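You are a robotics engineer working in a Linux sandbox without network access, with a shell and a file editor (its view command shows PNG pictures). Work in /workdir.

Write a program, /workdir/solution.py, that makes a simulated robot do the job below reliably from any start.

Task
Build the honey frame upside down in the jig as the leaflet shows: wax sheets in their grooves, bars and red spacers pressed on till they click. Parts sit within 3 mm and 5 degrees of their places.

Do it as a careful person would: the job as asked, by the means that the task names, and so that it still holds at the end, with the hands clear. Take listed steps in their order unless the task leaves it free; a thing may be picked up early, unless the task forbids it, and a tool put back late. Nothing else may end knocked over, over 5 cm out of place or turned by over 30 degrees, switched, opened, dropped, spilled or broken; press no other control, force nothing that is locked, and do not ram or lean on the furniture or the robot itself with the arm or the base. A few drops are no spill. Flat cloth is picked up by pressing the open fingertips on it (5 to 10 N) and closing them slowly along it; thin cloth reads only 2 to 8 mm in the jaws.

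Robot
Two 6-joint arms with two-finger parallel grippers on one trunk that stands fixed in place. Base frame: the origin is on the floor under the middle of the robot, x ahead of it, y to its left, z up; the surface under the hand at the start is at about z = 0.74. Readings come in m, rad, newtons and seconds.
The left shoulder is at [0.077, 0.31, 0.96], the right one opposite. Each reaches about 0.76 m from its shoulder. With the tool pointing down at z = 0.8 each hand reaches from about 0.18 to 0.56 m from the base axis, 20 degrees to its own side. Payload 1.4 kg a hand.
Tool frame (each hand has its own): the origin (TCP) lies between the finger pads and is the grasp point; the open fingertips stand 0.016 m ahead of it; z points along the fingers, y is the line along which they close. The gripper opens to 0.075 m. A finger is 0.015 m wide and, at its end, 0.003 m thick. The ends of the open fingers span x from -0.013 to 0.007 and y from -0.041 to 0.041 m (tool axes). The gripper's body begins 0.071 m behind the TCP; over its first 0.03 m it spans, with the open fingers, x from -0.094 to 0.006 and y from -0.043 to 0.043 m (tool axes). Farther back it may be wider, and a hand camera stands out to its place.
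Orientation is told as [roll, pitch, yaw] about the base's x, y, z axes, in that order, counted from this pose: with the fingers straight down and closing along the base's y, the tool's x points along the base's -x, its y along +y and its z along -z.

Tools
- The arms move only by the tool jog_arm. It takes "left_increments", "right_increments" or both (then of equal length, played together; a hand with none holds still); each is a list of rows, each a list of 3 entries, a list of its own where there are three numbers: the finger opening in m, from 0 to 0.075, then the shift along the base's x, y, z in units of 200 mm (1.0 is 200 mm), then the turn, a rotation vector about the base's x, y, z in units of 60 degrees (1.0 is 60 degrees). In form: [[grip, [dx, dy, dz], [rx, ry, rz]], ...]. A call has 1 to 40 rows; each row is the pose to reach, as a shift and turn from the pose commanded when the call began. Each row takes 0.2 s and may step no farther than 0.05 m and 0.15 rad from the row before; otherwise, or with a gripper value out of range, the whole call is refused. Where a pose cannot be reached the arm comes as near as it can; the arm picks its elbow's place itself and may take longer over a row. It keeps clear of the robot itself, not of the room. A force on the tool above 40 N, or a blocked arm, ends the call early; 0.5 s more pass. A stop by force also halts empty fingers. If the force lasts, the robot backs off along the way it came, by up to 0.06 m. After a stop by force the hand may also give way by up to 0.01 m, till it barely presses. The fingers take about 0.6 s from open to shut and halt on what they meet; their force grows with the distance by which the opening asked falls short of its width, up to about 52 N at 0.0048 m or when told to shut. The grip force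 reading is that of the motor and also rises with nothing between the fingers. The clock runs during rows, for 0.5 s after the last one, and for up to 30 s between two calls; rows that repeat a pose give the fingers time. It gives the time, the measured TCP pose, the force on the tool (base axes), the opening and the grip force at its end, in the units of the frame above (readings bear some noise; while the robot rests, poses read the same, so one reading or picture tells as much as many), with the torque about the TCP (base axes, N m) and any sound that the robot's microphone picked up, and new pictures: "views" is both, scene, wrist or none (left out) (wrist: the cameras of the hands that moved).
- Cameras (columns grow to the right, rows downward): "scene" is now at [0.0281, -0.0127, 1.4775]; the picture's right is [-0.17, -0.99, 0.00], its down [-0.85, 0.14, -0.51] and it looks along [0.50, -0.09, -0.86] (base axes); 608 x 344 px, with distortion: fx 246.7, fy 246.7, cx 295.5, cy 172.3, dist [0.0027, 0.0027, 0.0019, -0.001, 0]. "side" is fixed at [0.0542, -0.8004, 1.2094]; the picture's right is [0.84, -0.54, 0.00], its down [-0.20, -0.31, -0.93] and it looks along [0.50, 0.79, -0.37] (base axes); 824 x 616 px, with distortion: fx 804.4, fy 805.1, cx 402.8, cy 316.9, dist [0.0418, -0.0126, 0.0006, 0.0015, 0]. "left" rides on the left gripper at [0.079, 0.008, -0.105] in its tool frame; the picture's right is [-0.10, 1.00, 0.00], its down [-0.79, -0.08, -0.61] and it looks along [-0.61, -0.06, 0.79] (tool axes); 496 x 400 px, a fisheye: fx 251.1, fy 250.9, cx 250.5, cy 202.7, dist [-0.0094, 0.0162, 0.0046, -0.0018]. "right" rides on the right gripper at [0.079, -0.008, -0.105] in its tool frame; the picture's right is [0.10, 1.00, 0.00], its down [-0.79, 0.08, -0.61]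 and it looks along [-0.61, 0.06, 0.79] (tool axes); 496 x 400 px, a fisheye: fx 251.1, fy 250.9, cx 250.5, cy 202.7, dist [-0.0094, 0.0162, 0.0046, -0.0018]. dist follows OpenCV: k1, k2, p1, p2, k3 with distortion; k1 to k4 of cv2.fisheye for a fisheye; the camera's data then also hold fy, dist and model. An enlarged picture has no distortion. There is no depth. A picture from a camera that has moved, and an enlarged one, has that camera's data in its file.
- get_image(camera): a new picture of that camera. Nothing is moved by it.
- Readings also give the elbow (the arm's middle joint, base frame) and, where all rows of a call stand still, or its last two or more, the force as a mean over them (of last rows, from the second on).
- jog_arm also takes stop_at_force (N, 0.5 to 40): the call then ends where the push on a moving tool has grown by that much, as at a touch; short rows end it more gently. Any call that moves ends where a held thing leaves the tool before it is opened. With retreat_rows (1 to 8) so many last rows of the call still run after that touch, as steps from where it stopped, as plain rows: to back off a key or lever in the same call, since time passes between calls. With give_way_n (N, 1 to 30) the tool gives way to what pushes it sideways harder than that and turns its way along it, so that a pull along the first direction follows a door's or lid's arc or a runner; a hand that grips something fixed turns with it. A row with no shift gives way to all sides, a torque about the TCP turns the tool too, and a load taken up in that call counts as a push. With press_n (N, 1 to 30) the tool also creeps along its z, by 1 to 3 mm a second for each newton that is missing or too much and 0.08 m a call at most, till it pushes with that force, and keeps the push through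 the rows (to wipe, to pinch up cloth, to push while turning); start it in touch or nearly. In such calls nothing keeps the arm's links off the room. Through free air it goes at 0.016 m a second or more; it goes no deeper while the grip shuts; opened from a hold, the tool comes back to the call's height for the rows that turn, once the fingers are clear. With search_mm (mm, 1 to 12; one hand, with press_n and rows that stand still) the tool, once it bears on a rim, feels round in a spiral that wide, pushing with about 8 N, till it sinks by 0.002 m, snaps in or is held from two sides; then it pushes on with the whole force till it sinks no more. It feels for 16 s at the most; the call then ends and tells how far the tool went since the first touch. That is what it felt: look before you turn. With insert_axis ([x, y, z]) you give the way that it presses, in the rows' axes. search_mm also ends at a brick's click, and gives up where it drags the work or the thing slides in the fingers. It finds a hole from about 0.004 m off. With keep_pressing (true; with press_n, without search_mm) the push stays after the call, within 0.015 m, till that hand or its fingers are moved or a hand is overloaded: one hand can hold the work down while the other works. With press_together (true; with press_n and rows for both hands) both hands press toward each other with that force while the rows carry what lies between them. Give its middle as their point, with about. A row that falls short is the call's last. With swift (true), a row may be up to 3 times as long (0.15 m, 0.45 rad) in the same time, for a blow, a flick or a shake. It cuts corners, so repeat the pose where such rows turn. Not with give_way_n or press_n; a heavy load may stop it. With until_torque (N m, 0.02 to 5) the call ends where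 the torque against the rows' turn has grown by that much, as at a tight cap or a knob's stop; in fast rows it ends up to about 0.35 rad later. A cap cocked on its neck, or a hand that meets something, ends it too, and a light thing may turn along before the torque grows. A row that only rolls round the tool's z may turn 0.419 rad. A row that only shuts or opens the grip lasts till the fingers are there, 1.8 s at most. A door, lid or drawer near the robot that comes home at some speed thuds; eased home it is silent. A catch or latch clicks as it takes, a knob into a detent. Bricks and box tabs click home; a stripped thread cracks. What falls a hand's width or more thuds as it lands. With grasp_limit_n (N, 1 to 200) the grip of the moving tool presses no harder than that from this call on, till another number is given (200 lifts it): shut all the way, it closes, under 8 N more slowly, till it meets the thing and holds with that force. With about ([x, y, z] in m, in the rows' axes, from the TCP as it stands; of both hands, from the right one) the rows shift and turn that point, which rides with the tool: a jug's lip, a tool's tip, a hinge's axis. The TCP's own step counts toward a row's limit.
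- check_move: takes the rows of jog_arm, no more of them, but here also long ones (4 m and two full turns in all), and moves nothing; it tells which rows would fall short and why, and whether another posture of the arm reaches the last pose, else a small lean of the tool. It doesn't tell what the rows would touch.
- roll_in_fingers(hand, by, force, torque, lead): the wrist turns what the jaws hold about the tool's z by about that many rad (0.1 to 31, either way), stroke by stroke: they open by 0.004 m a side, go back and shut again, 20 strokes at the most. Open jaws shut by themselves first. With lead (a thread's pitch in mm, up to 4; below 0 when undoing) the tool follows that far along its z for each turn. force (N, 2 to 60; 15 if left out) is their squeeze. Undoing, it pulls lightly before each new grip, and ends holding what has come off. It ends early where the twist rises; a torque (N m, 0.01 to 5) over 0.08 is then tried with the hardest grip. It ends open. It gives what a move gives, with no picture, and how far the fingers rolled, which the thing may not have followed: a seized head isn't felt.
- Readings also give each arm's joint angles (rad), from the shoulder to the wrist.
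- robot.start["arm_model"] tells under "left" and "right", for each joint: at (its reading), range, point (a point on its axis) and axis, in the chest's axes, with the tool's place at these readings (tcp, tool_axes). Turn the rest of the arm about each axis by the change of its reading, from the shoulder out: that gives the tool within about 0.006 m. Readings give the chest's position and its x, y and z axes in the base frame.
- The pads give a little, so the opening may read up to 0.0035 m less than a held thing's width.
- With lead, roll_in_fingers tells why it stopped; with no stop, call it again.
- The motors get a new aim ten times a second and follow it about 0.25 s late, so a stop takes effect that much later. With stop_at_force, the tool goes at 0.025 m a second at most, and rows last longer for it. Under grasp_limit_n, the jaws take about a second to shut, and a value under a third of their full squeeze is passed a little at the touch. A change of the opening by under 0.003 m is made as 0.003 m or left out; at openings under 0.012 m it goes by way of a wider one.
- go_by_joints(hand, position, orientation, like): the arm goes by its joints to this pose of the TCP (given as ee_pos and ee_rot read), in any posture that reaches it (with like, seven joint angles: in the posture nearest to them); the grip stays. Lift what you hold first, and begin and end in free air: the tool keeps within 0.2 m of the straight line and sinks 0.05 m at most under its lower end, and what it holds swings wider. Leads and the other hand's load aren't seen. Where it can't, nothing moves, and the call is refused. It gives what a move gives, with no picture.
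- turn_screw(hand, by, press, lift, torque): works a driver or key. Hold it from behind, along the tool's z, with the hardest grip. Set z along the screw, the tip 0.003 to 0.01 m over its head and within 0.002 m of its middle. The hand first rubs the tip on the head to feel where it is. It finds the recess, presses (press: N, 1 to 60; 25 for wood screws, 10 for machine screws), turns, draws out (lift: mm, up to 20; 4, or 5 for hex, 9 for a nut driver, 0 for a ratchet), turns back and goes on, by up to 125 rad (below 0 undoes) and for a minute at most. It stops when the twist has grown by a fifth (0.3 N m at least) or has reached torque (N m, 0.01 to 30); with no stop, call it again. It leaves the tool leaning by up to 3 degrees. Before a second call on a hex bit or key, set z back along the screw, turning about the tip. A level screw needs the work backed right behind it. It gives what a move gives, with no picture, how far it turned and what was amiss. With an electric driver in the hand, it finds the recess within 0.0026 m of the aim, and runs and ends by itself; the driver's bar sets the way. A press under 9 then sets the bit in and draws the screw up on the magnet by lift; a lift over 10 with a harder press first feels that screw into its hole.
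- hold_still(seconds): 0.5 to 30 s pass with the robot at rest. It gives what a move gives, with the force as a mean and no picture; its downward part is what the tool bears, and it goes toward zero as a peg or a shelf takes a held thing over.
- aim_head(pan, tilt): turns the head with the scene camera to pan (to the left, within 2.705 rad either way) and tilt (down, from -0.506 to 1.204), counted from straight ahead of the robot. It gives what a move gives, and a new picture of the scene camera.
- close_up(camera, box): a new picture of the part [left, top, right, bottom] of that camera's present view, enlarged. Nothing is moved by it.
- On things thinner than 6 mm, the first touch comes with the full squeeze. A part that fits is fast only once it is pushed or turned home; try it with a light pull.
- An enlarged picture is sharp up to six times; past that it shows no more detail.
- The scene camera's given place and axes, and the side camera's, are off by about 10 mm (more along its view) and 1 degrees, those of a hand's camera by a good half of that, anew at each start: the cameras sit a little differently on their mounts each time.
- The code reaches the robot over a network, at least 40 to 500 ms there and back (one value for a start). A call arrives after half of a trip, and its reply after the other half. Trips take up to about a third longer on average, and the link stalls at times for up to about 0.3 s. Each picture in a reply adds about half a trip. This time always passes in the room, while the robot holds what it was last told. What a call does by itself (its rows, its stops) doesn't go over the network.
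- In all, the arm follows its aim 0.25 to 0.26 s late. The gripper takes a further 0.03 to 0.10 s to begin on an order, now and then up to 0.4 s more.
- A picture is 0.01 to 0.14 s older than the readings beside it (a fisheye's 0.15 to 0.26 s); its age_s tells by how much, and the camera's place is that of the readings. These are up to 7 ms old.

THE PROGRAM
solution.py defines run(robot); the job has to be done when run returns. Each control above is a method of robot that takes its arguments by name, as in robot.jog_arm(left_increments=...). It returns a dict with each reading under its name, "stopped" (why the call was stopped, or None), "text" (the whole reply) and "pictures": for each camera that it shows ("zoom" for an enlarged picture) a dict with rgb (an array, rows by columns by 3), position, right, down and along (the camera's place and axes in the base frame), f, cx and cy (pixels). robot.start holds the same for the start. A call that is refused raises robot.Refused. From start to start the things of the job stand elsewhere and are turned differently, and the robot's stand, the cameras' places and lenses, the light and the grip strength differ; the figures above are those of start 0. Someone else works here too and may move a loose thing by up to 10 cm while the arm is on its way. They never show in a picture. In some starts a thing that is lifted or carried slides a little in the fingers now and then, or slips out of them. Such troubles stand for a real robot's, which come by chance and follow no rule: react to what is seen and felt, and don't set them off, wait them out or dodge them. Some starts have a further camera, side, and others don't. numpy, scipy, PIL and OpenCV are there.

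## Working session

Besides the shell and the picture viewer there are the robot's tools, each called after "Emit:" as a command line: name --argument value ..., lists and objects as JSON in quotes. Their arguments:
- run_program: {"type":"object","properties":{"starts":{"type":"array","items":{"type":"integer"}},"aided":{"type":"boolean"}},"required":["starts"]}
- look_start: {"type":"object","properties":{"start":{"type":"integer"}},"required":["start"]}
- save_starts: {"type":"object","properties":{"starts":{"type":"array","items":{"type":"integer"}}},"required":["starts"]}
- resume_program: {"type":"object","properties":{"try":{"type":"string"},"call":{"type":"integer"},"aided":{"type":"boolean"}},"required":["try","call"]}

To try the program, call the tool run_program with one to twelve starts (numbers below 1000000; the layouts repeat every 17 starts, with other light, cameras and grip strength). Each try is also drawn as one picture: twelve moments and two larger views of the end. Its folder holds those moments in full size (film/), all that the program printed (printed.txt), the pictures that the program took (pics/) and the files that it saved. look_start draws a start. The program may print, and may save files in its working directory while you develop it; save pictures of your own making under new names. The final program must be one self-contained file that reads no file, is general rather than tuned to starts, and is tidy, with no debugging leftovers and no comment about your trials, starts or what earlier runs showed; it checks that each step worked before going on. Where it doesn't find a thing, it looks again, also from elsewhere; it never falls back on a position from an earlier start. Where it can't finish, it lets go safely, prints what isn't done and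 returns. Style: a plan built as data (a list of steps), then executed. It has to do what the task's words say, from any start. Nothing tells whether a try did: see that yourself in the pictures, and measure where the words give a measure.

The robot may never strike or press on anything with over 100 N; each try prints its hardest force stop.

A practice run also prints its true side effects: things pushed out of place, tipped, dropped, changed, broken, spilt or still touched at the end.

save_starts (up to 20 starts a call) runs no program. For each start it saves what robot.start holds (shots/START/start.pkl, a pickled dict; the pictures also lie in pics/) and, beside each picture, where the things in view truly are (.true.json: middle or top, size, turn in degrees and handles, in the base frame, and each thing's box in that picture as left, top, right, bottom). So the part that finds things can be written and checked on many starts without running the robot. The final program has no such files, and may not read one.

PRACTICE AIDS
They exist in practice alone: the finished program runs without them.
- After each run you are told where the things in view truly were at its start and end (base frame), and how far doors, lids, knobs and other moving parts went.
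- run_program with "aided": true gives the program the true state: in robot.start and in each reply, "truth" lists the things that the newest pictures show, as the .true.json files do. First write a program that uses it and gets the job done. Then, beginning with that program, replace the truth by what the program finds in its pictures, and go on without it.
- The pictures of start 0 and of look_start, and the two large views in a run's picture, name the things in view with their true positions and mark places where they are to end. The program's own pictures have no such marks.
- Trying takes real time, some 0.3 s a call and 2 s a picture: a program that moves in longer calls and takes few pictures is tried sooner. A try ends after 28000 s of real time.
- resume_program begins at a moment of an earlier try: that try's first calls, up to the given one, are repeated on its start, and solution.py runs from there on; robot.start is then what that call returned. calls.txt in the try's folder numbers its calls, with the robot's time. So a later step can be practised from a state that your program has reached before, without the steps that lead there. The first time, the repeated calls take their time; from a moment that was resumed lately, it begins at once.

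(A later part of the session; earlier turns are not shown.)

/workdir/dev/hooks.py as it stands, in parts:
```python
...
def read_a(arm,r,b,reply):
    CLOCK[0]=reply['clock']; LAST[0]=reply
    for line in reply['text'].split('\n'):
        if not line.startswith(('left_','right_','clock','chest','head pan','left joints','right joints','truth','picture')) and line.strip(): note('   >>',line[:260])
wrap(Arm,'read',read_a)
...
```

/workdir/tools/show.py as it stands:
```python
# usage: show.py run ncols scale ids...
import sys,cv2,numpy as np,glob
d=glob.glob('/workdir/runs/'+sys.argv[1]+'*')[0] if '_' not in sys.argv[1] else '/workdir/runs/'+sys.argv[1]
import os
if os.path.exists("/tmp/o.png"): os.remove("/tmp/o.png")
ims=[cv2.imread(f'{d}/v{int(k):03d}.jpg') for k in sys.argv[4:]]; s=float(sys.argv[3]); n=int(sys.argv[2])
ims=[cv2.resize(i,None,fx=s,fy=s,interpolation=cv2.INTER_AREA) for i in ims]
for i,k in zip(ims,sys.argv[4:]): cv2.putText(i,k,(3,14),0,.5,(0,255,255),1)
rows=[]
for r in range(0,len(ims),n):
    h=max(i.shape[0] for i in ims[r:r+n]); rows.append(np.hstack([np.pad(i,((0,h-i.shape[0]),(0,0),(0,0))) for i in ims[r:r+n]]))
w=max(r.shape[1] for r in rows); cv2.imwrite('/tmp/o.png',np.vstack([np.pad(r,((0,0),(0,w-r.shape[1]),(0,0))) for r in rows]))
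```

```bash
cd /workdir; awk '$1>200' runs/020_start2/log.txt | grep -v 'steady\|slide\| v0\|jaws' | cut -c1-150
```

```text
 210.5     part [  -0.6 -174.7   32.8   -3.8    0.1    0.1]  w8.6 F[-0.3 -0.2  0.7]
 212.7     part [  -0.9 -172.    29.8   -3.8    0.2   -0.1] [ 0.   0.7 -1. ] w8.6 F[ 1.8 -3.7 -0.6]
 215.2     part [  -0.7 -173.1   21.6    0.2    0.3   -0.3] [-0.  -0.  -1.2] w8.6 F[ 0.6 -0.3  1. ]
 217.0     part [   0.3 -172.6   21.7    0.2    0.    -0.1] [-0.  -0.  -1.2] w8.6 F[ 1.7 -3.6  2.3]
 217.0 == put done  TRUE [   1. -173.   91.] yaw -90.0 tilt 0 est [   0.3 -172.9   91.7]
 218.9     part [  -2.3 -173.3   19.4    0.5    0.2   -0.5] [-0. -0. -7.] w8.6 F[-2.7  4.6  6.9] lag 0.054 0.17 0.08
 221.3     part [  -2.7 -170.1   16.9    1.1    0.6   -0.7] [ -0.  -0. -13.] w8.6 F[ 0.2 -0.3 11. ] lag 0.098 0.30 0.14
 224.2    >> heard: snap
 224.2    >> stops so far: 1
 224.2    >> stopped in row 9 (left hand): the arm was blocked; the commanded pose is now the measured one
 226.3    >> stops so far: 1
 226.3     part [   0.4 -172.4   21.8    0.1    0.2   -0.4]  w8.6 F[ 0.5  0.6 -1. ]
 226.3 == press done True TRUE [   0. -173.   91.] yaw -90.0 tilt 1 est [   0.7 -172.4   91.8]
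 227.7    >> stops so far: 1
 230.3    >> stops so far: 1
 230.3 == let_go done  TRUE [  -1. -173.   90.] yaw -90.0 tilt 0 est [   0.7 -172.4   91.8]
 230.3 ##### side bar (0, 0, 20) l0.06@[0,0,80] w22 t15 k0
 230.3 route left 3 t0.3
 238.6    >> stops so far: 1
 243.1    >> stops so far: 1
 247.3    >> stops so far: 1
 251.8    >> stops so far: 1
 255.9    >> stops so far: 1
 259.5    >> stops so far: 1
 263.7    >> stops so far: 1
 267.8    >> stops so far: 1
 269.8    >> stops so far: 1
 269.8 == grasp done  TRUE [ 75. 335.  76.] yaw -90.0 tilt 0 est [ 76.4 336.1  76.1]
 272.9    >> stops so far: 1
 272.9     part [ 72.3 336.   35.9  -0.1   0.5  -0.2]  w21.1 F[-1.3 -0.1 -2.4]
 272.9 == lift done  TRUE [ 71. 335. 106.] yaw -90.0 tilt 1 est [ 71.9 335.2 104.3]
 280.0    >> stops so far: 1
 283.2    >> stops so far: 1
 290.5    >> stops so far: 1
 295.4    >> stops so far: 1
 299.6    >> stops so far: 1
 303.7    >> stops so far: 1
 308.6    >> stops so far: 1
 312.8    >> stops so far: 1
 316.9    >> stops so far: 1
 321.8    >> stops so far: 1
 326.6    >> stops so far: 1
 328.6    >> stops so far: 1
 328.6     part [  0.6   2.5  35.3  -0.3  -6.2 179.8]  w21.1 F[ 3.7 -2.9  0. ]
 331.2    >> stops so far: 1
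 331.2     part [ -1.3  -0.2  30.9   0.3  -6.5 179.9] [-0.  -0.7 -1. ] w21.1 F[ 1.3 -0.6  0.7]
 333.7    >> heard: snap
 333.7    >> stops so far: 1
 333.7     part [  0.    2.2  22.9  -0.4  -0.9 180. ] [-0.  -0.  -1.2] w21.1 F[ 4.7 -2.4 -0.1]
 335.7    >> stops so far: 1
 335.7     part [  0.3   2.8  20.4   0.   -1.  179.9] [-0.  -0.  -1.2] w21.1 F[-3.2  1.9  1.3]
 335.7 == put done  TRUE [-2. -0. 90.] yaw 90.0 tilt 2 est [ 0.4  2.1 90.4]
 337.5    >> stops so far: 1
 337.5     part [ -1.3   3.5  19.4   0.4  -1.6 179.8] [-0. -0. -7.] w21.1 F[-1.6  1.   6.5] lag 0.019 0.07 0.04
 339.4    >> stops so far: 1
 339.4     part [ -0.9   5.   19.    0.6  -1.7 180. ] [ -0.  -0. -13.] w21.1 F[ 4.1 -2.5 12.1] lag 0.043 0.13 0.07
 341.2    >> stops so far: 1
 341.2     part [ -2.3   4.8  18.    0.6  -2.  179.8] [ -0.  -0. -17.] w21.1 F[ 0.7 -0.2 15.3] lag 0.059 0.18 0.10
 343.1    >> stops so far: 1
 343.1     part [ -2.7   6.4  17.3   1.2  -2.4 180. ] [ -0.  -0. -21.] w21.1 F[-0.6 -0.2 18.6] lag 0.075 0.22 0.12
 345.1    >> stops so far: 1
 345.1     part [ -4.8   7.8  14.9   1.7  -3.  179.9] [ -0.  -0. -25.] w21.1 F[ 1.8 -1.5 22.4] lag 0.089 0.26 0.13
 347.5    >> stops so far: 1
 347.5     part [  -5.3    8.9   14.3   -1.9    3.3 -179.9] [ -0.  -0. -29.] w21.1 F[ 2.4 -2.1 27.5] lag 0.104 0.30 0.16
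 351.6    >> stops so far: 1
 351.6     part [  1.1   2.5  24.1  -0.2  -1.3 180. ]  w21.1 F[ 2.8 -2.3 -0.4]
 351.6 == press done False TRUE [-1. -0. 94.] yaw 90.0 tilt 1 est [ 0.9  1.5 94.1]
 353.0    >> stops so far: 1
 357.2    >> stops so far: 1
 357.2 == let_go done  TRUE [ 0. -0. 90.] yaw 90.0 tilt 0 est [ 0.9  1.5 94.1]
 357.2 ##### side bar (0, 173.75, 20) l0.02@[0,0,80] w22 t20 k0
 363.9    >> stops so far: 1
 367.5    >> stops so far: 1
 372.0    >> stops so far: 1
 376.1    >> stops so far: 1
 380.6    >> stops so far: 1
 384.2    >> stops so far: 1
 388.4    >> stops so far: 1
 392.5    >> stops so far: 1
 394.7    >> stops so far: 1
 394.7 == grasp done  TRUE [ 77. 385.  76.] yaw -90.0 tilt 1 est [ 75.3 385.2  76.2]
 397.9    >> stops so far: 1
 397.9     part [ 76.8 385.5  41.6   0.1   0.   -0.4]  w21.4 F[ 2.1  0.4 -1.3]
 397.9 == lift done  TRUE [ 78. 385. 111.] yaw -90.0 tilt 1 est [ 78.6 385.3 111.8]
 403.2    >> stops so far: 1
 408.6    >> right hand out of reach, approached as far as the arm can: row 24 (row 24: the arm would meet the robot's body; short by 0.005 m and 0.01
 408.6    >> stops so far: 1
 413.4    >> stops so far: 1
 417.6    >> stops so far: 1
 421.8    >> stops so far: 1
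 426.5    >> stops so far: 1
 430.7    >> stops so far: 1
 434.8    >> stops so far: 1
 437.6    >> stops so far: 1
 437.6     part [  1.2 175.8  34.4   3.7  -0.2   0.2]  w21.1 F[ 1.4 -0.3 -0.3]
 440.1    >> stops so far: 1
 440.1     part [ -0.5 173.   29.2   4.    0.2   0. ] [-0.  -0.7 -1. ] w21.1 F[ 1.4 -0.1 -0.4]
 442.7    >> stops so far: 1
 442.7     part [ -0.4 174.6  22.    0.3   0.3  -0. ] [-0.  -0.  -1.2] w21.1 F[-0.5 -0.4  0.6]
 444.7    >> stops so far: 1
 444.7     part [  0.2 173.2  21.8   0.3   0.1  -0.2] [-0.  -0.  -1.2] w21.1 F[-1.5  0.3  2.4]
 444.7 == put done  TRUE [  1. 173.  91.] yaw -90.0 tilt 1 est [  0.3 172.8  91.8]
 446.2    >> stops so far: 1
 446.2     part [ -0.6 173.4  21.    0.4   0.3  -0.2] [-0. -0. -7.] w21.1 F[-1.9  1.8  5.7] lag 0.011 0.05 0.05
 448.0    >> stops so far: 1
 448.0     part [ -0.5 173.9  20.3   0.4   0.3  -0.2] [ -0.  -0. -13.] w21.1 F[-1.  -0.4 11.4] lag 0.027 0.09 0.07
 449.8    >> heard: snap
 449.8    >> stops so far: 1
 449.8     part [ -1.  175.7  18.9   0.7   0.5  -0.1] [ -0.  -0. -17.] w21.1 F[ 1.2 -1.2 14.7] lag 0.037 0.12 0.09
 452.7    >> stops so far: 1
 452.7     part [  0.6 174.9  21.3   0.6   0.2  -0.2]  w21.1 F[ 2.7 -1.1 -0.5]
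 452.7 == press done True TRUE [  0. 173.  90.] yaw -90.0 tilt 0 est [  0.9 174.1  91.3]
 454.1    >> stops so far: 1
 457.7    >> stops so far: 1
 457.7 == let_go done  TRUE [  0. 173.  90.] yaw -90.0 tilt 0 est [  0.9 174.1  91.3]
 457.7 ##### wax sheet (0, 86.9, 32) r0.14@[0,-15,100] w2 t60 k0
 457.7 route right None t0.6
 466.1    >> stops so far: 1
 466.1 route right 3 t0.6
 475.4    >> stops so far: 1
 476.6    >> stops so far: 1
 481.3    >> stops so far: 1
 485.6    >> stops so far: 1
 490.3    >> stops so far: 1
 494.7    >> stops so far: 1
 497.2    >> stops so far: 1
 501.6    >> stops so far: 1
 505.9    >> stops so far: 1
 508.4    >> stops so far: 1
 508.4 == grasp done  TRUE [ -13. -355.   64.] yaw -90.0 tilt 0 est [ -15.3 -355.3   63.8]
 511.6    >> stops so far: 1
 511.6     part [ -18.3 -354.2   43.5    0.4    1.5    0.9]  w1.3 F[-0.7  0.1 -2.3]
 511.6 == lift done  TRUE [ -15. -354.  101.] yaw -88.0 tilt 2 est [ -14.  -355.4  101. ]
 511.6 route right 3 t0.4
 521.0    >> stops so far: 1
 526.1    >> stops so far: 1
 532.4    >> stops so far: 1
 537.2    >> stops so far: 1
 541.4    >> stops so far: 1
 545.6    >> stops so far: 1
 550.5    >> stops so far: 1
 554.7    >> stops so far: 1
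 558.8    >> stops so far: 1
 563.7    >> stops so far: 1
 567.8    >> stops so far: 1
 572.0    >> stops so far: 1
 576.9    >> stops so far: 1
 581.0    >> stops so far: 1
 585.2    >> stops so far: 1
 587.4    >> stops so far: 1
 587.4     part [ -5.1  82.4 149.7   1.8   1.7 179.7] [-0.  -0.  -1.2] w1.3 F[-4.  -1.9 -1.7]
 589.7    >> stops so far: 1
 589.7     part [  2.   85.6 145.2  -0.3  -0.2 179.8] [-0.  -0.  -1.2] w1.3 F[5.5 2.8 4.2]
 591.9    >> stops so far: 1
 591.9     part [   0.7   89.3  141.8    0.8    1.1 -179.7] [-0.  -0.  -1.2] w1.3 F[4.8 3.2 4.1]
 594.0    >> stops so far: 1
 594.0     part [   1.3   89.9  140.1    1.4    1.2 -179.8] [-0.  -0.  -1.2] w1.3 F[2.9 2.2 2.8]
 596.6    >> stops so far: 1
 596.6     part [  -1.3   88.1  165.7    0.3    0.3 -179.7]  w1.3 F[-5.4 -3.1 -2. ]
 601.5    >> stops so far: 1
 605.6    >> stops so far: 1
 610.4    >> stops so far: 1
 614.6    >> stops so far: 1
 619.4    >> stops so far: 1
 624.1    >> stops so far: 1
 626.3    >> stops so far: 1
 626.3     part [ -4.5  81.8 150.    1.9   1.6 179.9] [-0.  -0.  -1.2] w1.3 F[-1.7 -1.  -0.9]
 628.7    >> stops so far: 1
 628.7     part [   0.2   88.6  146.2    0.7    0.7 -179.9] [-0.  -0.  -1.2] w1.3 F[6.7 3.7 3.7]
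 630.8    >> stops so far: 1
 630.8     part [  0.6  87.1 145.1  -0.6  -0.2 179.9] [-0.  -0.  -1.2] w1.3 F[0.4 0.7 2.9]
 633.0    >> stops so far: 1
 633.0     part [ -0.3  87.  161.4   0.3   0.2 179.9]  w1.3 F[-2.4 -1.2 -2. ]
 637.8    >> stops so far: 1
 641.9    >> stops so far: 1
 646.9    >> stops so far: 1
 649.7    >> stops so far: 1
 649.7     part [ -4.   83.  149.6   1.8   1.5 179.6] [-0.  -0.  -1.2] w1.3 F[2.6 2.5 0.2]
 651.8    >> stops so far: 1
 651.8     part [ -4.8  84.4 135.9   1.4   1.1 180. ] [-0.  -0.  -1.2] w1.3 F[0.9 0.7 1. ]
 654.8    >> stops so far: 1
 654.8     part [  -3.4   85.2  104.7   -0.8   -0.6 -179.9] [-0.  -0.  -1.2] w1.3 F[4.  1.5 0.3]
 657.7    >> stops so far: 1
 657.7     part [ -1.8  84.7  73.7   0.1   0.6 179.8] [-0.  -0.  -1.2] w1.3 F[-3.6 -1.7  0.6]
 660.7    >> stops so far: 1
 660.7     part [ -1.8  86.3  47.8  -0.8  -0.1 179.9] [-0.  -0.  -1.2] w1.3 F[ 2.1  1.4 -0.1]
 663.1    >> stops so far: 1
 663.1     part [ -0.8  85.1  41.9  -0.7   0.3 179.9] [-0.  -0.  -1.2] w1.3 F[2.4 0.7 0.3]
 665.2    >> stops so far: 1
 665.2     part [ -0.6  85.3  37.   -0.7   0.3 179.7] [-0.  -0.  -1.2] w1.3 F[ 0.2 -0.3  0.2]
 667.4    >> stops so far: 1
 667.4     part [ -0.3  84.8  32.6  -0.5   0.1 179.8] [-0.  -0.  -1.2] w1.3 F[-0.9 -0.6  0.5]
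 667.4 == put done  TRUE [-2. 85. 91.] yaw 90.0 tilt 1 est [-0.6 84.9 90.6]
 668.8    >> stops so far: 1
 671.1    >> stops so far: 1
 671.1 == let_go done  TRUE [-1. 86. 90.] yaw 90.0 tilt 0 est [-0.6 84.9 90.6]
 671.1 ##### wax sheet (0, -86.9, 32) r0.04@[0,0,88] w2 t35 k0
 677.8    >> stops so far: 1
 681.2    >> stops so far: 1
 685.7    >> stops so far: 1
 689.8    >> stops so far: 1
 694.3    >> stops so far: 1
 698.5    >> stops so far: 1
 701.4    >> stops so far: 1
 705.6    >> stops so far: 1
 709.8    >> stops so far: 1
 711.7    >> stops so far: 1
 711.7 == grasp done  TRUE [  41. -355.   64.] yaw -90.0 tilt 3 est [  44.6 -355.2   64.4]
 714.9    >> stops so far: 1
 714.9     part [  46.  -354.2   41.3    0.2    1.3    0.2]  w0.0 F[-1.2 -0.7 -1.8]
 714.9 == lift done  TRUE [  41. -355.   64.] yaw -90.0 tilt 3 est [  44.4 -356.8   91.4]
 722.9    >> stops so far: 1
 726.2    >> stops so far: 1
 729.1    >> stops so far: 1
 734.0    >> stops so far: 1
 738.1    >> stops so far: 1
 742.3    >> stops so far: 1
 747.3    >> stops so far: 1
 751.4    >> stops so far: 1
 755.6    >> stops so far: 1
 758.5    >> stops so far: 1
 758.5     part [ -2.  -91.5 153.6   0.1   1.1 180. ] [-0.  -0.  -1.2] w0.0 F[3.2 1.  1.5]
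 760.9    >> stops so far: 1
 760.9     part [  -1.4  -89.3  142.9   -0.3   -1.1 -179.9] [-0.  -0.  -1.2] w0.0 F[-3.6 -1.4 -2.3]
 763.0    >> stops so far: 1
 763.0     part [ -2.1 -91.3 131.    0.5   1.3 179.8] [-0.  -0.  -1.2] w0.0 F[4.1 1.2 2.1]
 766.0    >> stops so far: 1
 766.0     part [ -2.9 -92.  103.5  -0.2   1.3 179.9] [-0.  -0.  -1.2] w0.0 F[-5.5 -0.7 -0.8]
 769.1    >> stops so far: 1
 769.1     part [ -7.4 -92.8  70.5   1.4   1.4 179.8] [-0.  -0.  -1.2] w0.0 F[-7.  -1.4 -1.9]
 772.0    >> stops so far: 1
 772.0     part [  -8.8  -92.9   37.4   -1.4   -1.6 -179.9] [-0.  -0.  -1.2] w0.0 F[-5.7 -1.5 -0.4]
 774.6    >> stops so far: 1
 774.6     part [ -5.9 -92.   27.8   0.2   1.4 179.8] [-0.  -0.  -1.2] w0.0 F[-0.6 -0.9 -0.2]
 774.6 == put done  TRUE [-1. 86. 90.] yaw 90.0 tilt 0 est [ -5.7 -91.1  85.8]
 775.9    >> stops so far: 1
 778.5    >> stops so far: 1
 778.5 == let_go done  TRUE [-1. 86. 90.] yaw 90.0 tilt 0 est [ -5.7 -91.1  85.8]
 778.5 ##### bottom bar (0, 0, 150) l0.63@[0,40,4] w10 t31 k8
 778.5 route left 3 t0.3
 789.6    >> stops so far: 1
 790.7    >> stops so far: 1
 795.7    >> stops so far: 1
 800.5    >> stops so far: 1
 802.9    >> stops so far: 1
 807.3    >> stops so far: 1
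 811.6    >> stops so far: 1
 813.8    >> stops so far: 1
 813.8 == grasp done  TRUE [138.  -0.  16.] yaw -90.0 tilt 6 est [140.2   0.1  15.8]
 816.3    >> stops so far: 1
 816.3     part [138.7   0.4  31.8   0.3  -0.1   0.1]  w9.3 F[ 5.8 -1.1 -1.8]
 816.3 == lift done  TRUE [137.  -0.  36.] yaw -90.0 tilt 6 est [136.3   0.   37.6]
 822.2    >> stops so far: 1
 824.0    >> stops so far: 1
 830.6    >> stops so far: 1
 837.4    >> stops so far: 1
 842.5    >> stops so far: 1
 846.7    >> stops so far: 1
 851.8    >> stops so far: 1
 856.8    >> stops so far: 1
 861.0    >> stops so far: 1
 866.1    >> stops so far: 1
 870.3    >> stops so far: 1
 874.4    >> stops so far: 1
 876.6    >> stops so far: 1
 876.6     part [ -1.    3.3 153.5   1.    0.4   0.2] [-0.  -0.  -1.2] w9.3 F[-2.6  0.2 -0.6]
 878.7    >> stops so far: 1
 878.7     part [  0.4   0.7 149.9   0.8   0.    0.1] [-0.  -0.  -1.2] w9.3 F[-3.3  1.3  1.2]
 878.7 == put done  TRUE [  0.   1. 155.] yaw -90.0 tilt 1 est [  0.4   0.6 154.8]
 880.7    >> stops so far: 1
 880.7     part [ -0.1   2.5 148.1   1.3   0.2   0.3] [-0. -0. -7.] w9.3 F[0.9 0.2 6.4] lag 0.028 0.14 0.10
 882.9    >> stops so far: 1
 882.9     part [ -1.4   2.5 146.1   1.7   0.8   0.1] [ -0.  -0. -13.] w9.3 F[-1.2 -0.4 12.1] lag 0.059 0.24 0.16
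 885.0    >> stops so far: 1
 885.0     part [ -2.2   3.3 145.2   1.9   1.    0.2] [ -0.  -0. -17.] w9.3 F[ 0.9 -0.2 17.1] lag 0.078 0.31 0.21
 887.4    >> heard: snap
 887.4    >> stops so far: 1
 887.4     part [ -2.3   4.5 143.9   2.1   1.2   0.3] [ -0.  -0. -21.] w9.3 F[ 0.  -1.2 19.1] lag 0.098 0.38 0.25
 892.0    >> heard: pop
 892.0    >> stops so far: 1
 892.0     part [  0.1  -0.5 150.5   0.9   0.4   0.1]  w9.3 F[1.7 0.3 1.1]
 892.0 == press done True TRUE [  0.  -0. 155.] yaw -90.0 tilt 0 est [  0.2  -0.5 155.4]
 893.3    >> heard: snap
 893.3    >> stops so far: 1
 895.7    >> stops so far: 1
 895.7 == let_go done  TRUE [  0.  -0. 155.] yaw -90.0 tilt 0 est [  0.2  -0.5 155.4]
 895.7 ### press [0. 0. 0.] r0.34@[0,20,7] w10 t35 k0
 903.0    >> stops so far: 1
 911.1    >> stops so far: 1
 915.9    >> stops so far: 1
 920.0    >> stops so far: 1
 924.9    >> stops so far: 1
 929.0    >> stops so far: 1
 931.2    >> stops so far: 1
 935.4    >> stops so far: 1
 939.5    >> stops so far: 1
 941.5    >> stops so far: 1
 941.5 == grasp done  TRUE [ -2.  -1. 158.] yaw -90.0 tilt 1 est [  0.3  -0.  156.3]
 943.2    >> stops so far: 1
 943.2     part [  0.1  -0.9 147.7  -0.2  -0.3  -0.1] [-0. -0. -7.] w9.3 F[-4.5 -1.6  3.7] lag 0.035 0.11 0.04
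 945.4    >> stops so far: 1
 945.4     part [  0.1  -1.  146.9  -0.5  -0.1   0. ] [ -0.  -0. -13.] w9.3 F[ 1.6  1.  11.5] lag 0.064 0.19 0.07
 947.4    >> stops so far: 1
 947.4     part [  0.3  -1.8 146.   -0.5   0.   -0.1] [ -0.  -0. -17.] w9.3 F[ 1.2  0.7 13.4] lag 0.080 0.24 0.09
 949.5    >> stops so far: 1
 949.5     part [ -1.3  -1.5 145.1  -0.4   0.2   0. ] [ -0.  -0. -21.] w9.3 F[ 1.3  0.8 18.2] lag 0.097 0.29 0.12
 951.9    >> stops so far: 1
 951.9     part [ -3.2  -3.  142.5  -0.5   0.9   0.1] [ -0.  -0. -25.] w9.3 F[ 0.8 -0.3 21.8] lag 0.115 0.34 0.14
 954.6    >> stops so far: 1
 954.6     part [ -3.9  -2.6 141.4  -0.3   1.3   0.2] [ -0.  -0. -29.] w9.3 F[-0.5 -2.1 23.1] lag 0.132 0.40 0.16
 959.0    >> stops so far: 1
 959.0     part [  0.4   1.3 149.7   0.5  -0.2   0.1]  w9.3 F[7.1 4.6 0.8]
 959.0 == press done False TRUE [ -1.  -0. 156.] yaw -90.0 tilt 1 est [  0.4   1.3 154.6]
 960.4    >> stops so far: 1
 962.5    >> stops so far: 1
 962.5 == let_go done  TRUE [  0.  -0. 155.] yaw -90.0 tilt 0 est [  0.4   1.3 154.6]
 962.5 ### press [ 0.   -0.17  0.  ] r0.27@[0,-154,8] w10 t25 k0
 965.6    >> stops so far: 1
 970.4    >> stops so far: 1
 975.3    >> stops so far: 1
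 977.4    >> stops so far: 1
 981.6    >> stops so far: 1
 985.8    >> stops so far: 1
 987.7    >> stops so far: 1
 987.7 == grasp done  TRUE [ -1.  -0. 155.] yaw -90.0 tilt 0 est [ -0.3  -0.3 156.6]
 989.5    >> stops so far: 1
 989.5     part [ -1.1  -0.  150.8   0.1  -0.2   0. ] [-0. -0. -7.] w9.0 F[2.4 0.8 7. ] lag 0.027 0.08 0.04
 991.2    >> stops so far: 1
 991.2     part [ -1.   -0.3 150.    0.1  -0.1  -0.1] [ -0.  -0. -13.] w9.0 F[-1.1 -1.5 11.3] lag 0.045 0.13 0.07
 993.0    >> stops so far: 1
 993.0     part [ -1.2  -0.1 149.5   0.1  -0.1  -0.1] [ -0.  -0. -17.] w9.0 F[ 1.2 -1.2 15.9] lag 0.057 0.17 0.09
 994.8    >> stops so far: 1
 994.8     part [ -1.3  -0.1 149.3   0.2   0.2  -0. ] [ -0.  -0. -21.] w9.0 F[-1.2 -1.2 17.5] lag 0.069 0.20 0.10
 996.5    >> stops so far: 1
 996.5     part [ -1.9  -0.2 148.6   0.3   0.1  -0.1] [ -0.  -0. -25.] w9.0 F[ 0.7 -1.9 20.9] lag 0.080 0.23 0.12
 998.5    >> stops so far: 1
 998.5     part [ -3.2  -0.4 148.    0.8   0.9  -0.1] [ -0.  -0. -29.] w9.0 F[ 1.2 -1.1 25.5] lag 0.091 0.27 0.14
1002.2    >> stops so far: 1
1002.2     part [  0.2   0.7 155.2   1.2  -0.2  -0.1]  w9.0 F[ 0.4 -0.1  0.2]
1002.2 == press done False TRUE [  0.  -0. 155.] yaw -90.0 tilt 0 est [  0.1   0.6 160.1]
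1003.6    >> stops so far: 1
1005.8    >> stops so far: 1
1005.8 == let_go done  TRUE [  0.  -0. 155.] yaw -90.0 tilt 0 est [  0.1   0.6 160.1]
1005.8 ### press [0.   0.17 0.  ] l0.25@[0,154,4] w10 t10 k0
1010.6    >> stops so far: 1
1012.2    >> stops so far: 1
1017.0    >> stops so far: 1
1021.2    >> stops so far: 1
1026.0    >> stops so far: 1
1028.3    >> stops so far: 1
1032.5    >> stops so far: 1
1036.6    >> stops so far: 1
1038.6    >> stops so far: 1
1038.6 == grasp done  TRUE [  0.  -0. 155.] yaw -90.0 tilt 0 est [  0.6   0.  156. ]
1040.3    >> stops so far: 1
1040.3     part [  0.4  -0.4 149.9   0.1  -0.1   0. ] [-0. -0. -7.] w9.0 F[0.6 0.5 6.1] lag 0.014 0.06 0.04
1042.1    >> stops so far: 1
1042.1     part [ -0.5   0.3 148.6   0.3  -0.   -0. ] [ -0.  -0. -13.] w9.0 F[ 0.7 -0.3 12.5] lag 0.030 0.11 0.07
1043.9    >> stops so far: 1
1043.9     part [ -0.4   0.8 148.    0.3   0.2   0. ] [ -0.  -0. -17.] w9.0 F[-2.1  0.  13.5] lag 0.042 0.14 0.09
1045.6    >> stops so far: 1
1045.6     part [ -0.8   2.2 146.8   0.6   0.4   0.1] [ -0.  -0. -21.] w9.0 F[-2.6 -1.1 17.5] lag 0.053 0.17 0.10
1047.6    >> stops so far: 1
1047.6     part [ -2.3   1.6 144.    0.8   0.7   0. ] [ -0.  -0. -25.] w9.0 F[ 1.8 -0.9 22.3] lag 0.063 0.20 0.12
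1049.8    >> stops so far: 1
1049.8     part [ -2.6   2.5 142.6   1.2   0.8   0. ] [ -0.  -0. -29.] w9.0 F[ 0.7 -1.6 24.9] lag 0.074 0.24 0.14
1053.7    >> stops so far: 1
1053.7     part [  1.2   1.  148.8   0.9  -0.4   0.1]  w9.0 F[ 3.6 -2.4  0.6]
1053.7 == press done False TRUE [  0.  -0. 155.] yaw -90.0 tilt 0 est [  1.1   0.9 153.7]
1055.1    >> stops so far: 1
1057.3    >> stops so far: 1
1057.3 == let_go done  TRUE [  0.  -0. 155.] yaw -90.0 tilt 0 est [  1.1   0.9 153.7]
1057.3 ##### spacer (0, 189.3, 20) l0.31@[0,0,12] w37 t50 k0
1064.3    >> stops so far: 1
1067.1    >> stops so far: 1
1071.5    >> stops so far: 1
1075.7    >> stops so far: 1
1080.1    >> stops so far: 1
1084.3    >> stops so far: 1
1086.2    >> stops so far: 1
1090.4    >> stops so far: 1
1094.5    >> stops so far: 1
1096.5    >> stops so far: 1
1096.5 == grasp done  TRUE [-162.  275.    8.] yaw -119.0 tilt 0 est [-164.4  278.2    7.4]
1099.1    >> stops so far: 1
1099.1     part [-163.7  277.7   24.1   -0.1   -0.3  -29.5]  w36.2 F[ 0.1  0.3 -2.6]
1099.1 == lift done  TRUE [-161.  275.   32.] yaw -119.0 tilt 0 est [-162.3  276.    32.3]
1108.0    >> stops so far: 1
1113.0    >> stops so far: 1
1113.0 route right 3 t0.4
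1122.1    >> stops so far: 1
1124.4    >> stops so far: 1
1129.8    >> stops so far: 1
1134.1    >> stops so far: 1
1138.5    >> stops so far: 1
1143.8    >> stops so far: 1
1148.2    >> stops so far: 1
1152.5    >> stops so far: 1
1157.8    >> stops so far: 1
1162.2    >> stops so far: 1
1166.5    >> stops so far: 1
1169.6    >> stops so far: 1
1169.6     part [ -1.5 191.2  22.3   0.6  -0.3 180. ] [-0.  -0.  -1.2] w36.2 F[-2.7 -1.1  0.6]
1171.6    >> stops so far: 1
1171.6     part [   0.4  190.2   21.4    0.1    0.2 -179.8] [-0.  -0.  -1.2] w36.2 F[1.  1.  2.4]
1173.3    >> stops so far: 1
1173.3     part [   0.3  190.    21.4   -0.2    0.2 -179.8] [-0.  -0.  -1.2] w36.2 F[-2.1 -0.2  3.1]
1173.3 == put done  TRUE [  1. 191.  29.] yaw 90.0 tilt 1 est [  0.3 190.   28.8]
1175.3    >> stops so far: 1
1175.3     part [  -0.4  191.5   20.2   -0.6    0.9 -179.6] [-0. -0. -7.] w36.2 F[0.4 0.5 5.9] lag 0.018 0.08 0.05
1177.5    >> stops so far: 1
1177.5     part [  -1.   191.6   19.1   -1.     1.5 -179.7] [ -0.  -0. -13.] w36.2 F[-1.8  1.2 11.3] lag 0.041 0.14 0.11
1179.4    >> heard: snap
1179.4    >> stops so far: 1
1179.4     part [  -1.5  193.5   17.5   -1.2    1.8 -179.5] [ -0.  -0. -17.] w36.2 F[-3.4 -1.6 15.2] lag 0.054 0.19 0.15
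1183.4    >> stops so far: 1
1183.4     part [   0.6  190.4   20.8   -0.6    0.6 -179.6]  w36.2 F[ 1.5  0.5 -0.9]
1183.4 == press done True TRUE [  1. 191.  28.] yaw 90.0 tilt 0 est [  0.6 190.4  28.2]
1184.7    >> stops so far: 1
1187.0    >> stops so far: 1
1187.0 == let_go done  TRUE [  1. 191.  28.] yaw 90.0 tilt 0 est [  0.6 190.4  28.2]
```

```bash
cd /workdir; sed -i "s/'truth','picture'))/'truth','picture','stops so far'))/" dev/hooks.py; awk '$1>671 && $1<716' runs/020_start2/log.txt | grep -v 'stops so' | cut -c1-190; awk '$1>475 && $1<512' runs/020_start2/log.txt | grep -v 'stops so' | cut -c1-190; grep -c steady runs/020_start2/log.txt; ls runs/020_start2/pics | grep -c png
```

```text
 671.1   slide r [-2.5 -0.3  0.6  0.1 -0.3  0. ] miss2.5 w15.4 F[ 0.1  0.1 -2.1]
 671.1 == let_go done  TRUE [-1. 86. 90.] yaw 90.0 tilt 0 est [-0.6 84.9 90.6]
 671.1 v052 l:0.70/186 d1.2 r:0.42/9 d2.5 s:0.68/131 d0.6 | wax sheet 0.85/13 [  0.2  84.5  32.1  -0.    0.6 179.5] mv0.8 sd[1.  1.5 0.4] t0.4
 671.1 ##### wax sheet (0, -86.9, 32) r0.04@[0,0,88] w2 t35 k0
 681.2 v053 r:0.94/59 d2.8 s:0.76/151 d1.0 | wax sheet 0.77/35 [  44.3 -355.5    6.3    0.     0.8    0.2] mv0.9 sd[0.3 0.2 0.3] t0.1
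 689.8   steady r [16.1  1.5 -4.   2.2 -2.4 -1. ] miss16.2 w24.3 F[-6.1 -1.  -0.5]
 689.8 v054 r:0.97/55 d0.9 s:0.75/147 d0.5 | wax sheet 0.79/39 [  43.3 -355.1    6.4    0.1    1.3    0.2] mv1.0 sd[0.2 0.2 0.2] t0.1
 698.5   steady r [ 9.4  2.5 -1.9  1.4 -1.3 -0.3] miss9.7 w24.3 F[-0.9 -0.7 -0.8]
 701.4   slide r [17.8  1.4  5.3  0.4 -3.9 -0.1] miss18.0 w24.0 F[3.5 0.2 2.8]
 709.8   steady r [17.3  2.3  5.2  0.8 -4.1 -0.4] miss17.6 w24.0 F[-1.3 -0.4 -0.5]
 711.7   jaws r 0 w0.0 F[ 0.2 -0.   0.4] 13.2
 711.7 == grasp done  TRUE [  41. -355.   64.] yaw -90.0 tilt 3 est [  44.6 -355.2   64.4]
 714.9   slide r [ 2.9  0.6 -4.1  0.1  0.1  0. ] miss3.1 w0.0 F[-1.2 -0.7 -1.8]
 714.9     part [  46.  -354.2   41.3    0.2    1.3    0.2]  w0.0 F[-1.2 -0.7 -1.8]
 714.9 v055 r:0.58/35 d1.4 s:0.76/146 d0.6 | wax sheet 0.38/22 [  40.2 -353.3   33.7    3.5    4.1    1.2] mv9.6 sd[0.3 0.8 0.7] t0.1
 714.9 == lift done  TRUE [  41. -355.   64.] yaw -90.0 tilt 3 est [  44.4 -356.8   91.4]
 476.6 v038 r:0.94/20 d6.4 s:0.76/130 d3.0 | wax sheet 0.85/28 [ -15.7 -354.8    6.     0.    -0.1   -0.1] mv0.7 sd[0.5 0.3 0.3] t0.1
 485.6   steady r [ 2.9 -6.9  2.9  1.2  2.2  0.6] miss7.6 w24.6 F[-0.5  0.4 -0.7]
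 485.6 v039 r:0.63/17 d1.8 s:0.77/127 d1.3 | wax sheet 0.60/19 [ -15.  -355.3    5.8   -0.    -0.3   -0.2] mv0.9 sd[0.3 0.3 0.3] t0.1
 494.7   steady r [ 1.  -4.   1.4  0.5  2.3  0.9] miss4.1 w24.6 F[-2.7 -1.3 -0.5]
 497.2   slide r [-1.5 -2.9  3.6  0.5  2.6  1.2] miss3.5 w24.6 F[-0.2 -0.5  1.5]
 505.9   steady r [-2.5 -2.2  3.   0.1  2.7  1.2] miss3.5 w24.6 F[-1.4 -1.2 -1.1]
 508.4   jaws r 0 w1.3 F[-0.5 -0.6 -0. ] 37.2
 508.4 == grasp done  TRUE [ -13. -355.   64.] yaw -90.0 tilt 0 est [ -15.3 -355.3   63.8]
 511.6   slide r [ 0.3  0.3 -1.4  0.5  1.8  1. ] miss5.0 w1.3 F[-0.7  0.1 -2.3]
 511.6     part [ -18.3 -354.2   43.5    0.4    1.5    0.9]  w1.3 F[-0.7  0.1 -2.3]
 511.6 v040 r:0.91/20 d1.6 s:0.75/112 d0.6 | wax sheet 0.66/16 [ -16.  -355.3   43.     0.1    2.     2. ] mv2.6 sd[0.4 0.8 0.5] t0.1
 511.6 == lift done  TRUE [ -15. -354.  101.] yaw -88.0 tilt 2 est [ -14.  -355.4  101. ]
 511.6 route right 3 t0.4
63
206
```

```bash
cd /workdir; grep 'out of reach' runs/020_start2/log.txt; grep 'steady r' runs/020_start2/log.txt | cut -c1-70 | awk 'NR%2==0' | head -14; grep 'steady l' runs/020_start2/log.txt | awk '{print $0}' | sed 's/.*miss//' | awk '{printf "%s ",$1}'; sed -n '196,204p' runs/020_start2/calls.txt | cut -c1-200; python tools/show.py 020 1 0.8 41 44 58 72
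```

```text
 408.6    >> right hand out of reach, approached as far as the arm can: row 24 (row 24: the arm would meet the robot's body; short by 0.005 m and 0.017 rad)
 494.7   steady r [ 1.  -4.   1.4  0.5  2.3  0.9] miss4.1 w24.6 F[-2.7
 545.6   steady r [-5.3 -4.3 -8.7 -2.7  1.3 -0.5] miss12.6 w1.3 F[-0.5
 572.0   steady r [-3.2 -2.1 -2.9 -0.9  1.  -0.1] miss6.4 w1.3 F[ 0.  
 605.6   steady r [-0.7 -1.1  2.4 -0.1 -0.1 -0. ] miss1.5 w1.3 F[ 0.3 
 619.4   steady r [ 0.3  0.5  1.4  0.2 -0.3  0.2] miss1.4 w1.3 F[ 0.  
 641.9   steady r [-0.8 -0.5 -2.7  0.1  0.2  0.2] miss1.7 w1.3 F[ 2.1 
 689.8   steady r [16.1  1.5 -4.   2.2 -2.4 -1. ] miss16.2 w24.3 F[-6.
 709.8   steady r [17.3  2.3  5.2  0.8 -4.1 -0.4] miss17.6 w24.0 F[-1.
 755.6   steady r [ 0.5 -0.3 -0.5 -0.7 -0.2 -0.1] miss2.1 w0.0 F[-3.9 
 929.0   steady r [-1.4 -1.4  0.5 -0.   0.1 -0. ] miss1.9 w32.0 F[2.3 
 970.4   steady r [ 1.7  0.6 -0.6  0.  -0.5 -0.3] miss1.8 w32.3 F[-0.2
 985.8   steady r [-0.  -0.4  0.1  0.1 -0.1 -0.1] miss0.4 w32.3 F[0.9 
1.8 1.7 1.5 3.0 0.8 2.2 1.5 1.1 3.5 1.0 0.3 4.1 3.8 1.7 2.7 1.6 0.7 1.0 3.0 0.6 2.1 2.2 0.8 1.8 1.4 1.8 1.3 1.0 0.7 1.3 3.2 1.9 1.9 6.1 2.7 1.6 4.5 2.6 0.8 196 426.5 s jog_arm
197 430.7 s jog_arm
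198 434.8 s jog_arm
199 434.9 s close_up
200 435.0 s close_up
201 435.1 s close_up
202 437.6 s jog_arm
203 440.1 s jog_arm
204 442.7 s jog_arm
```

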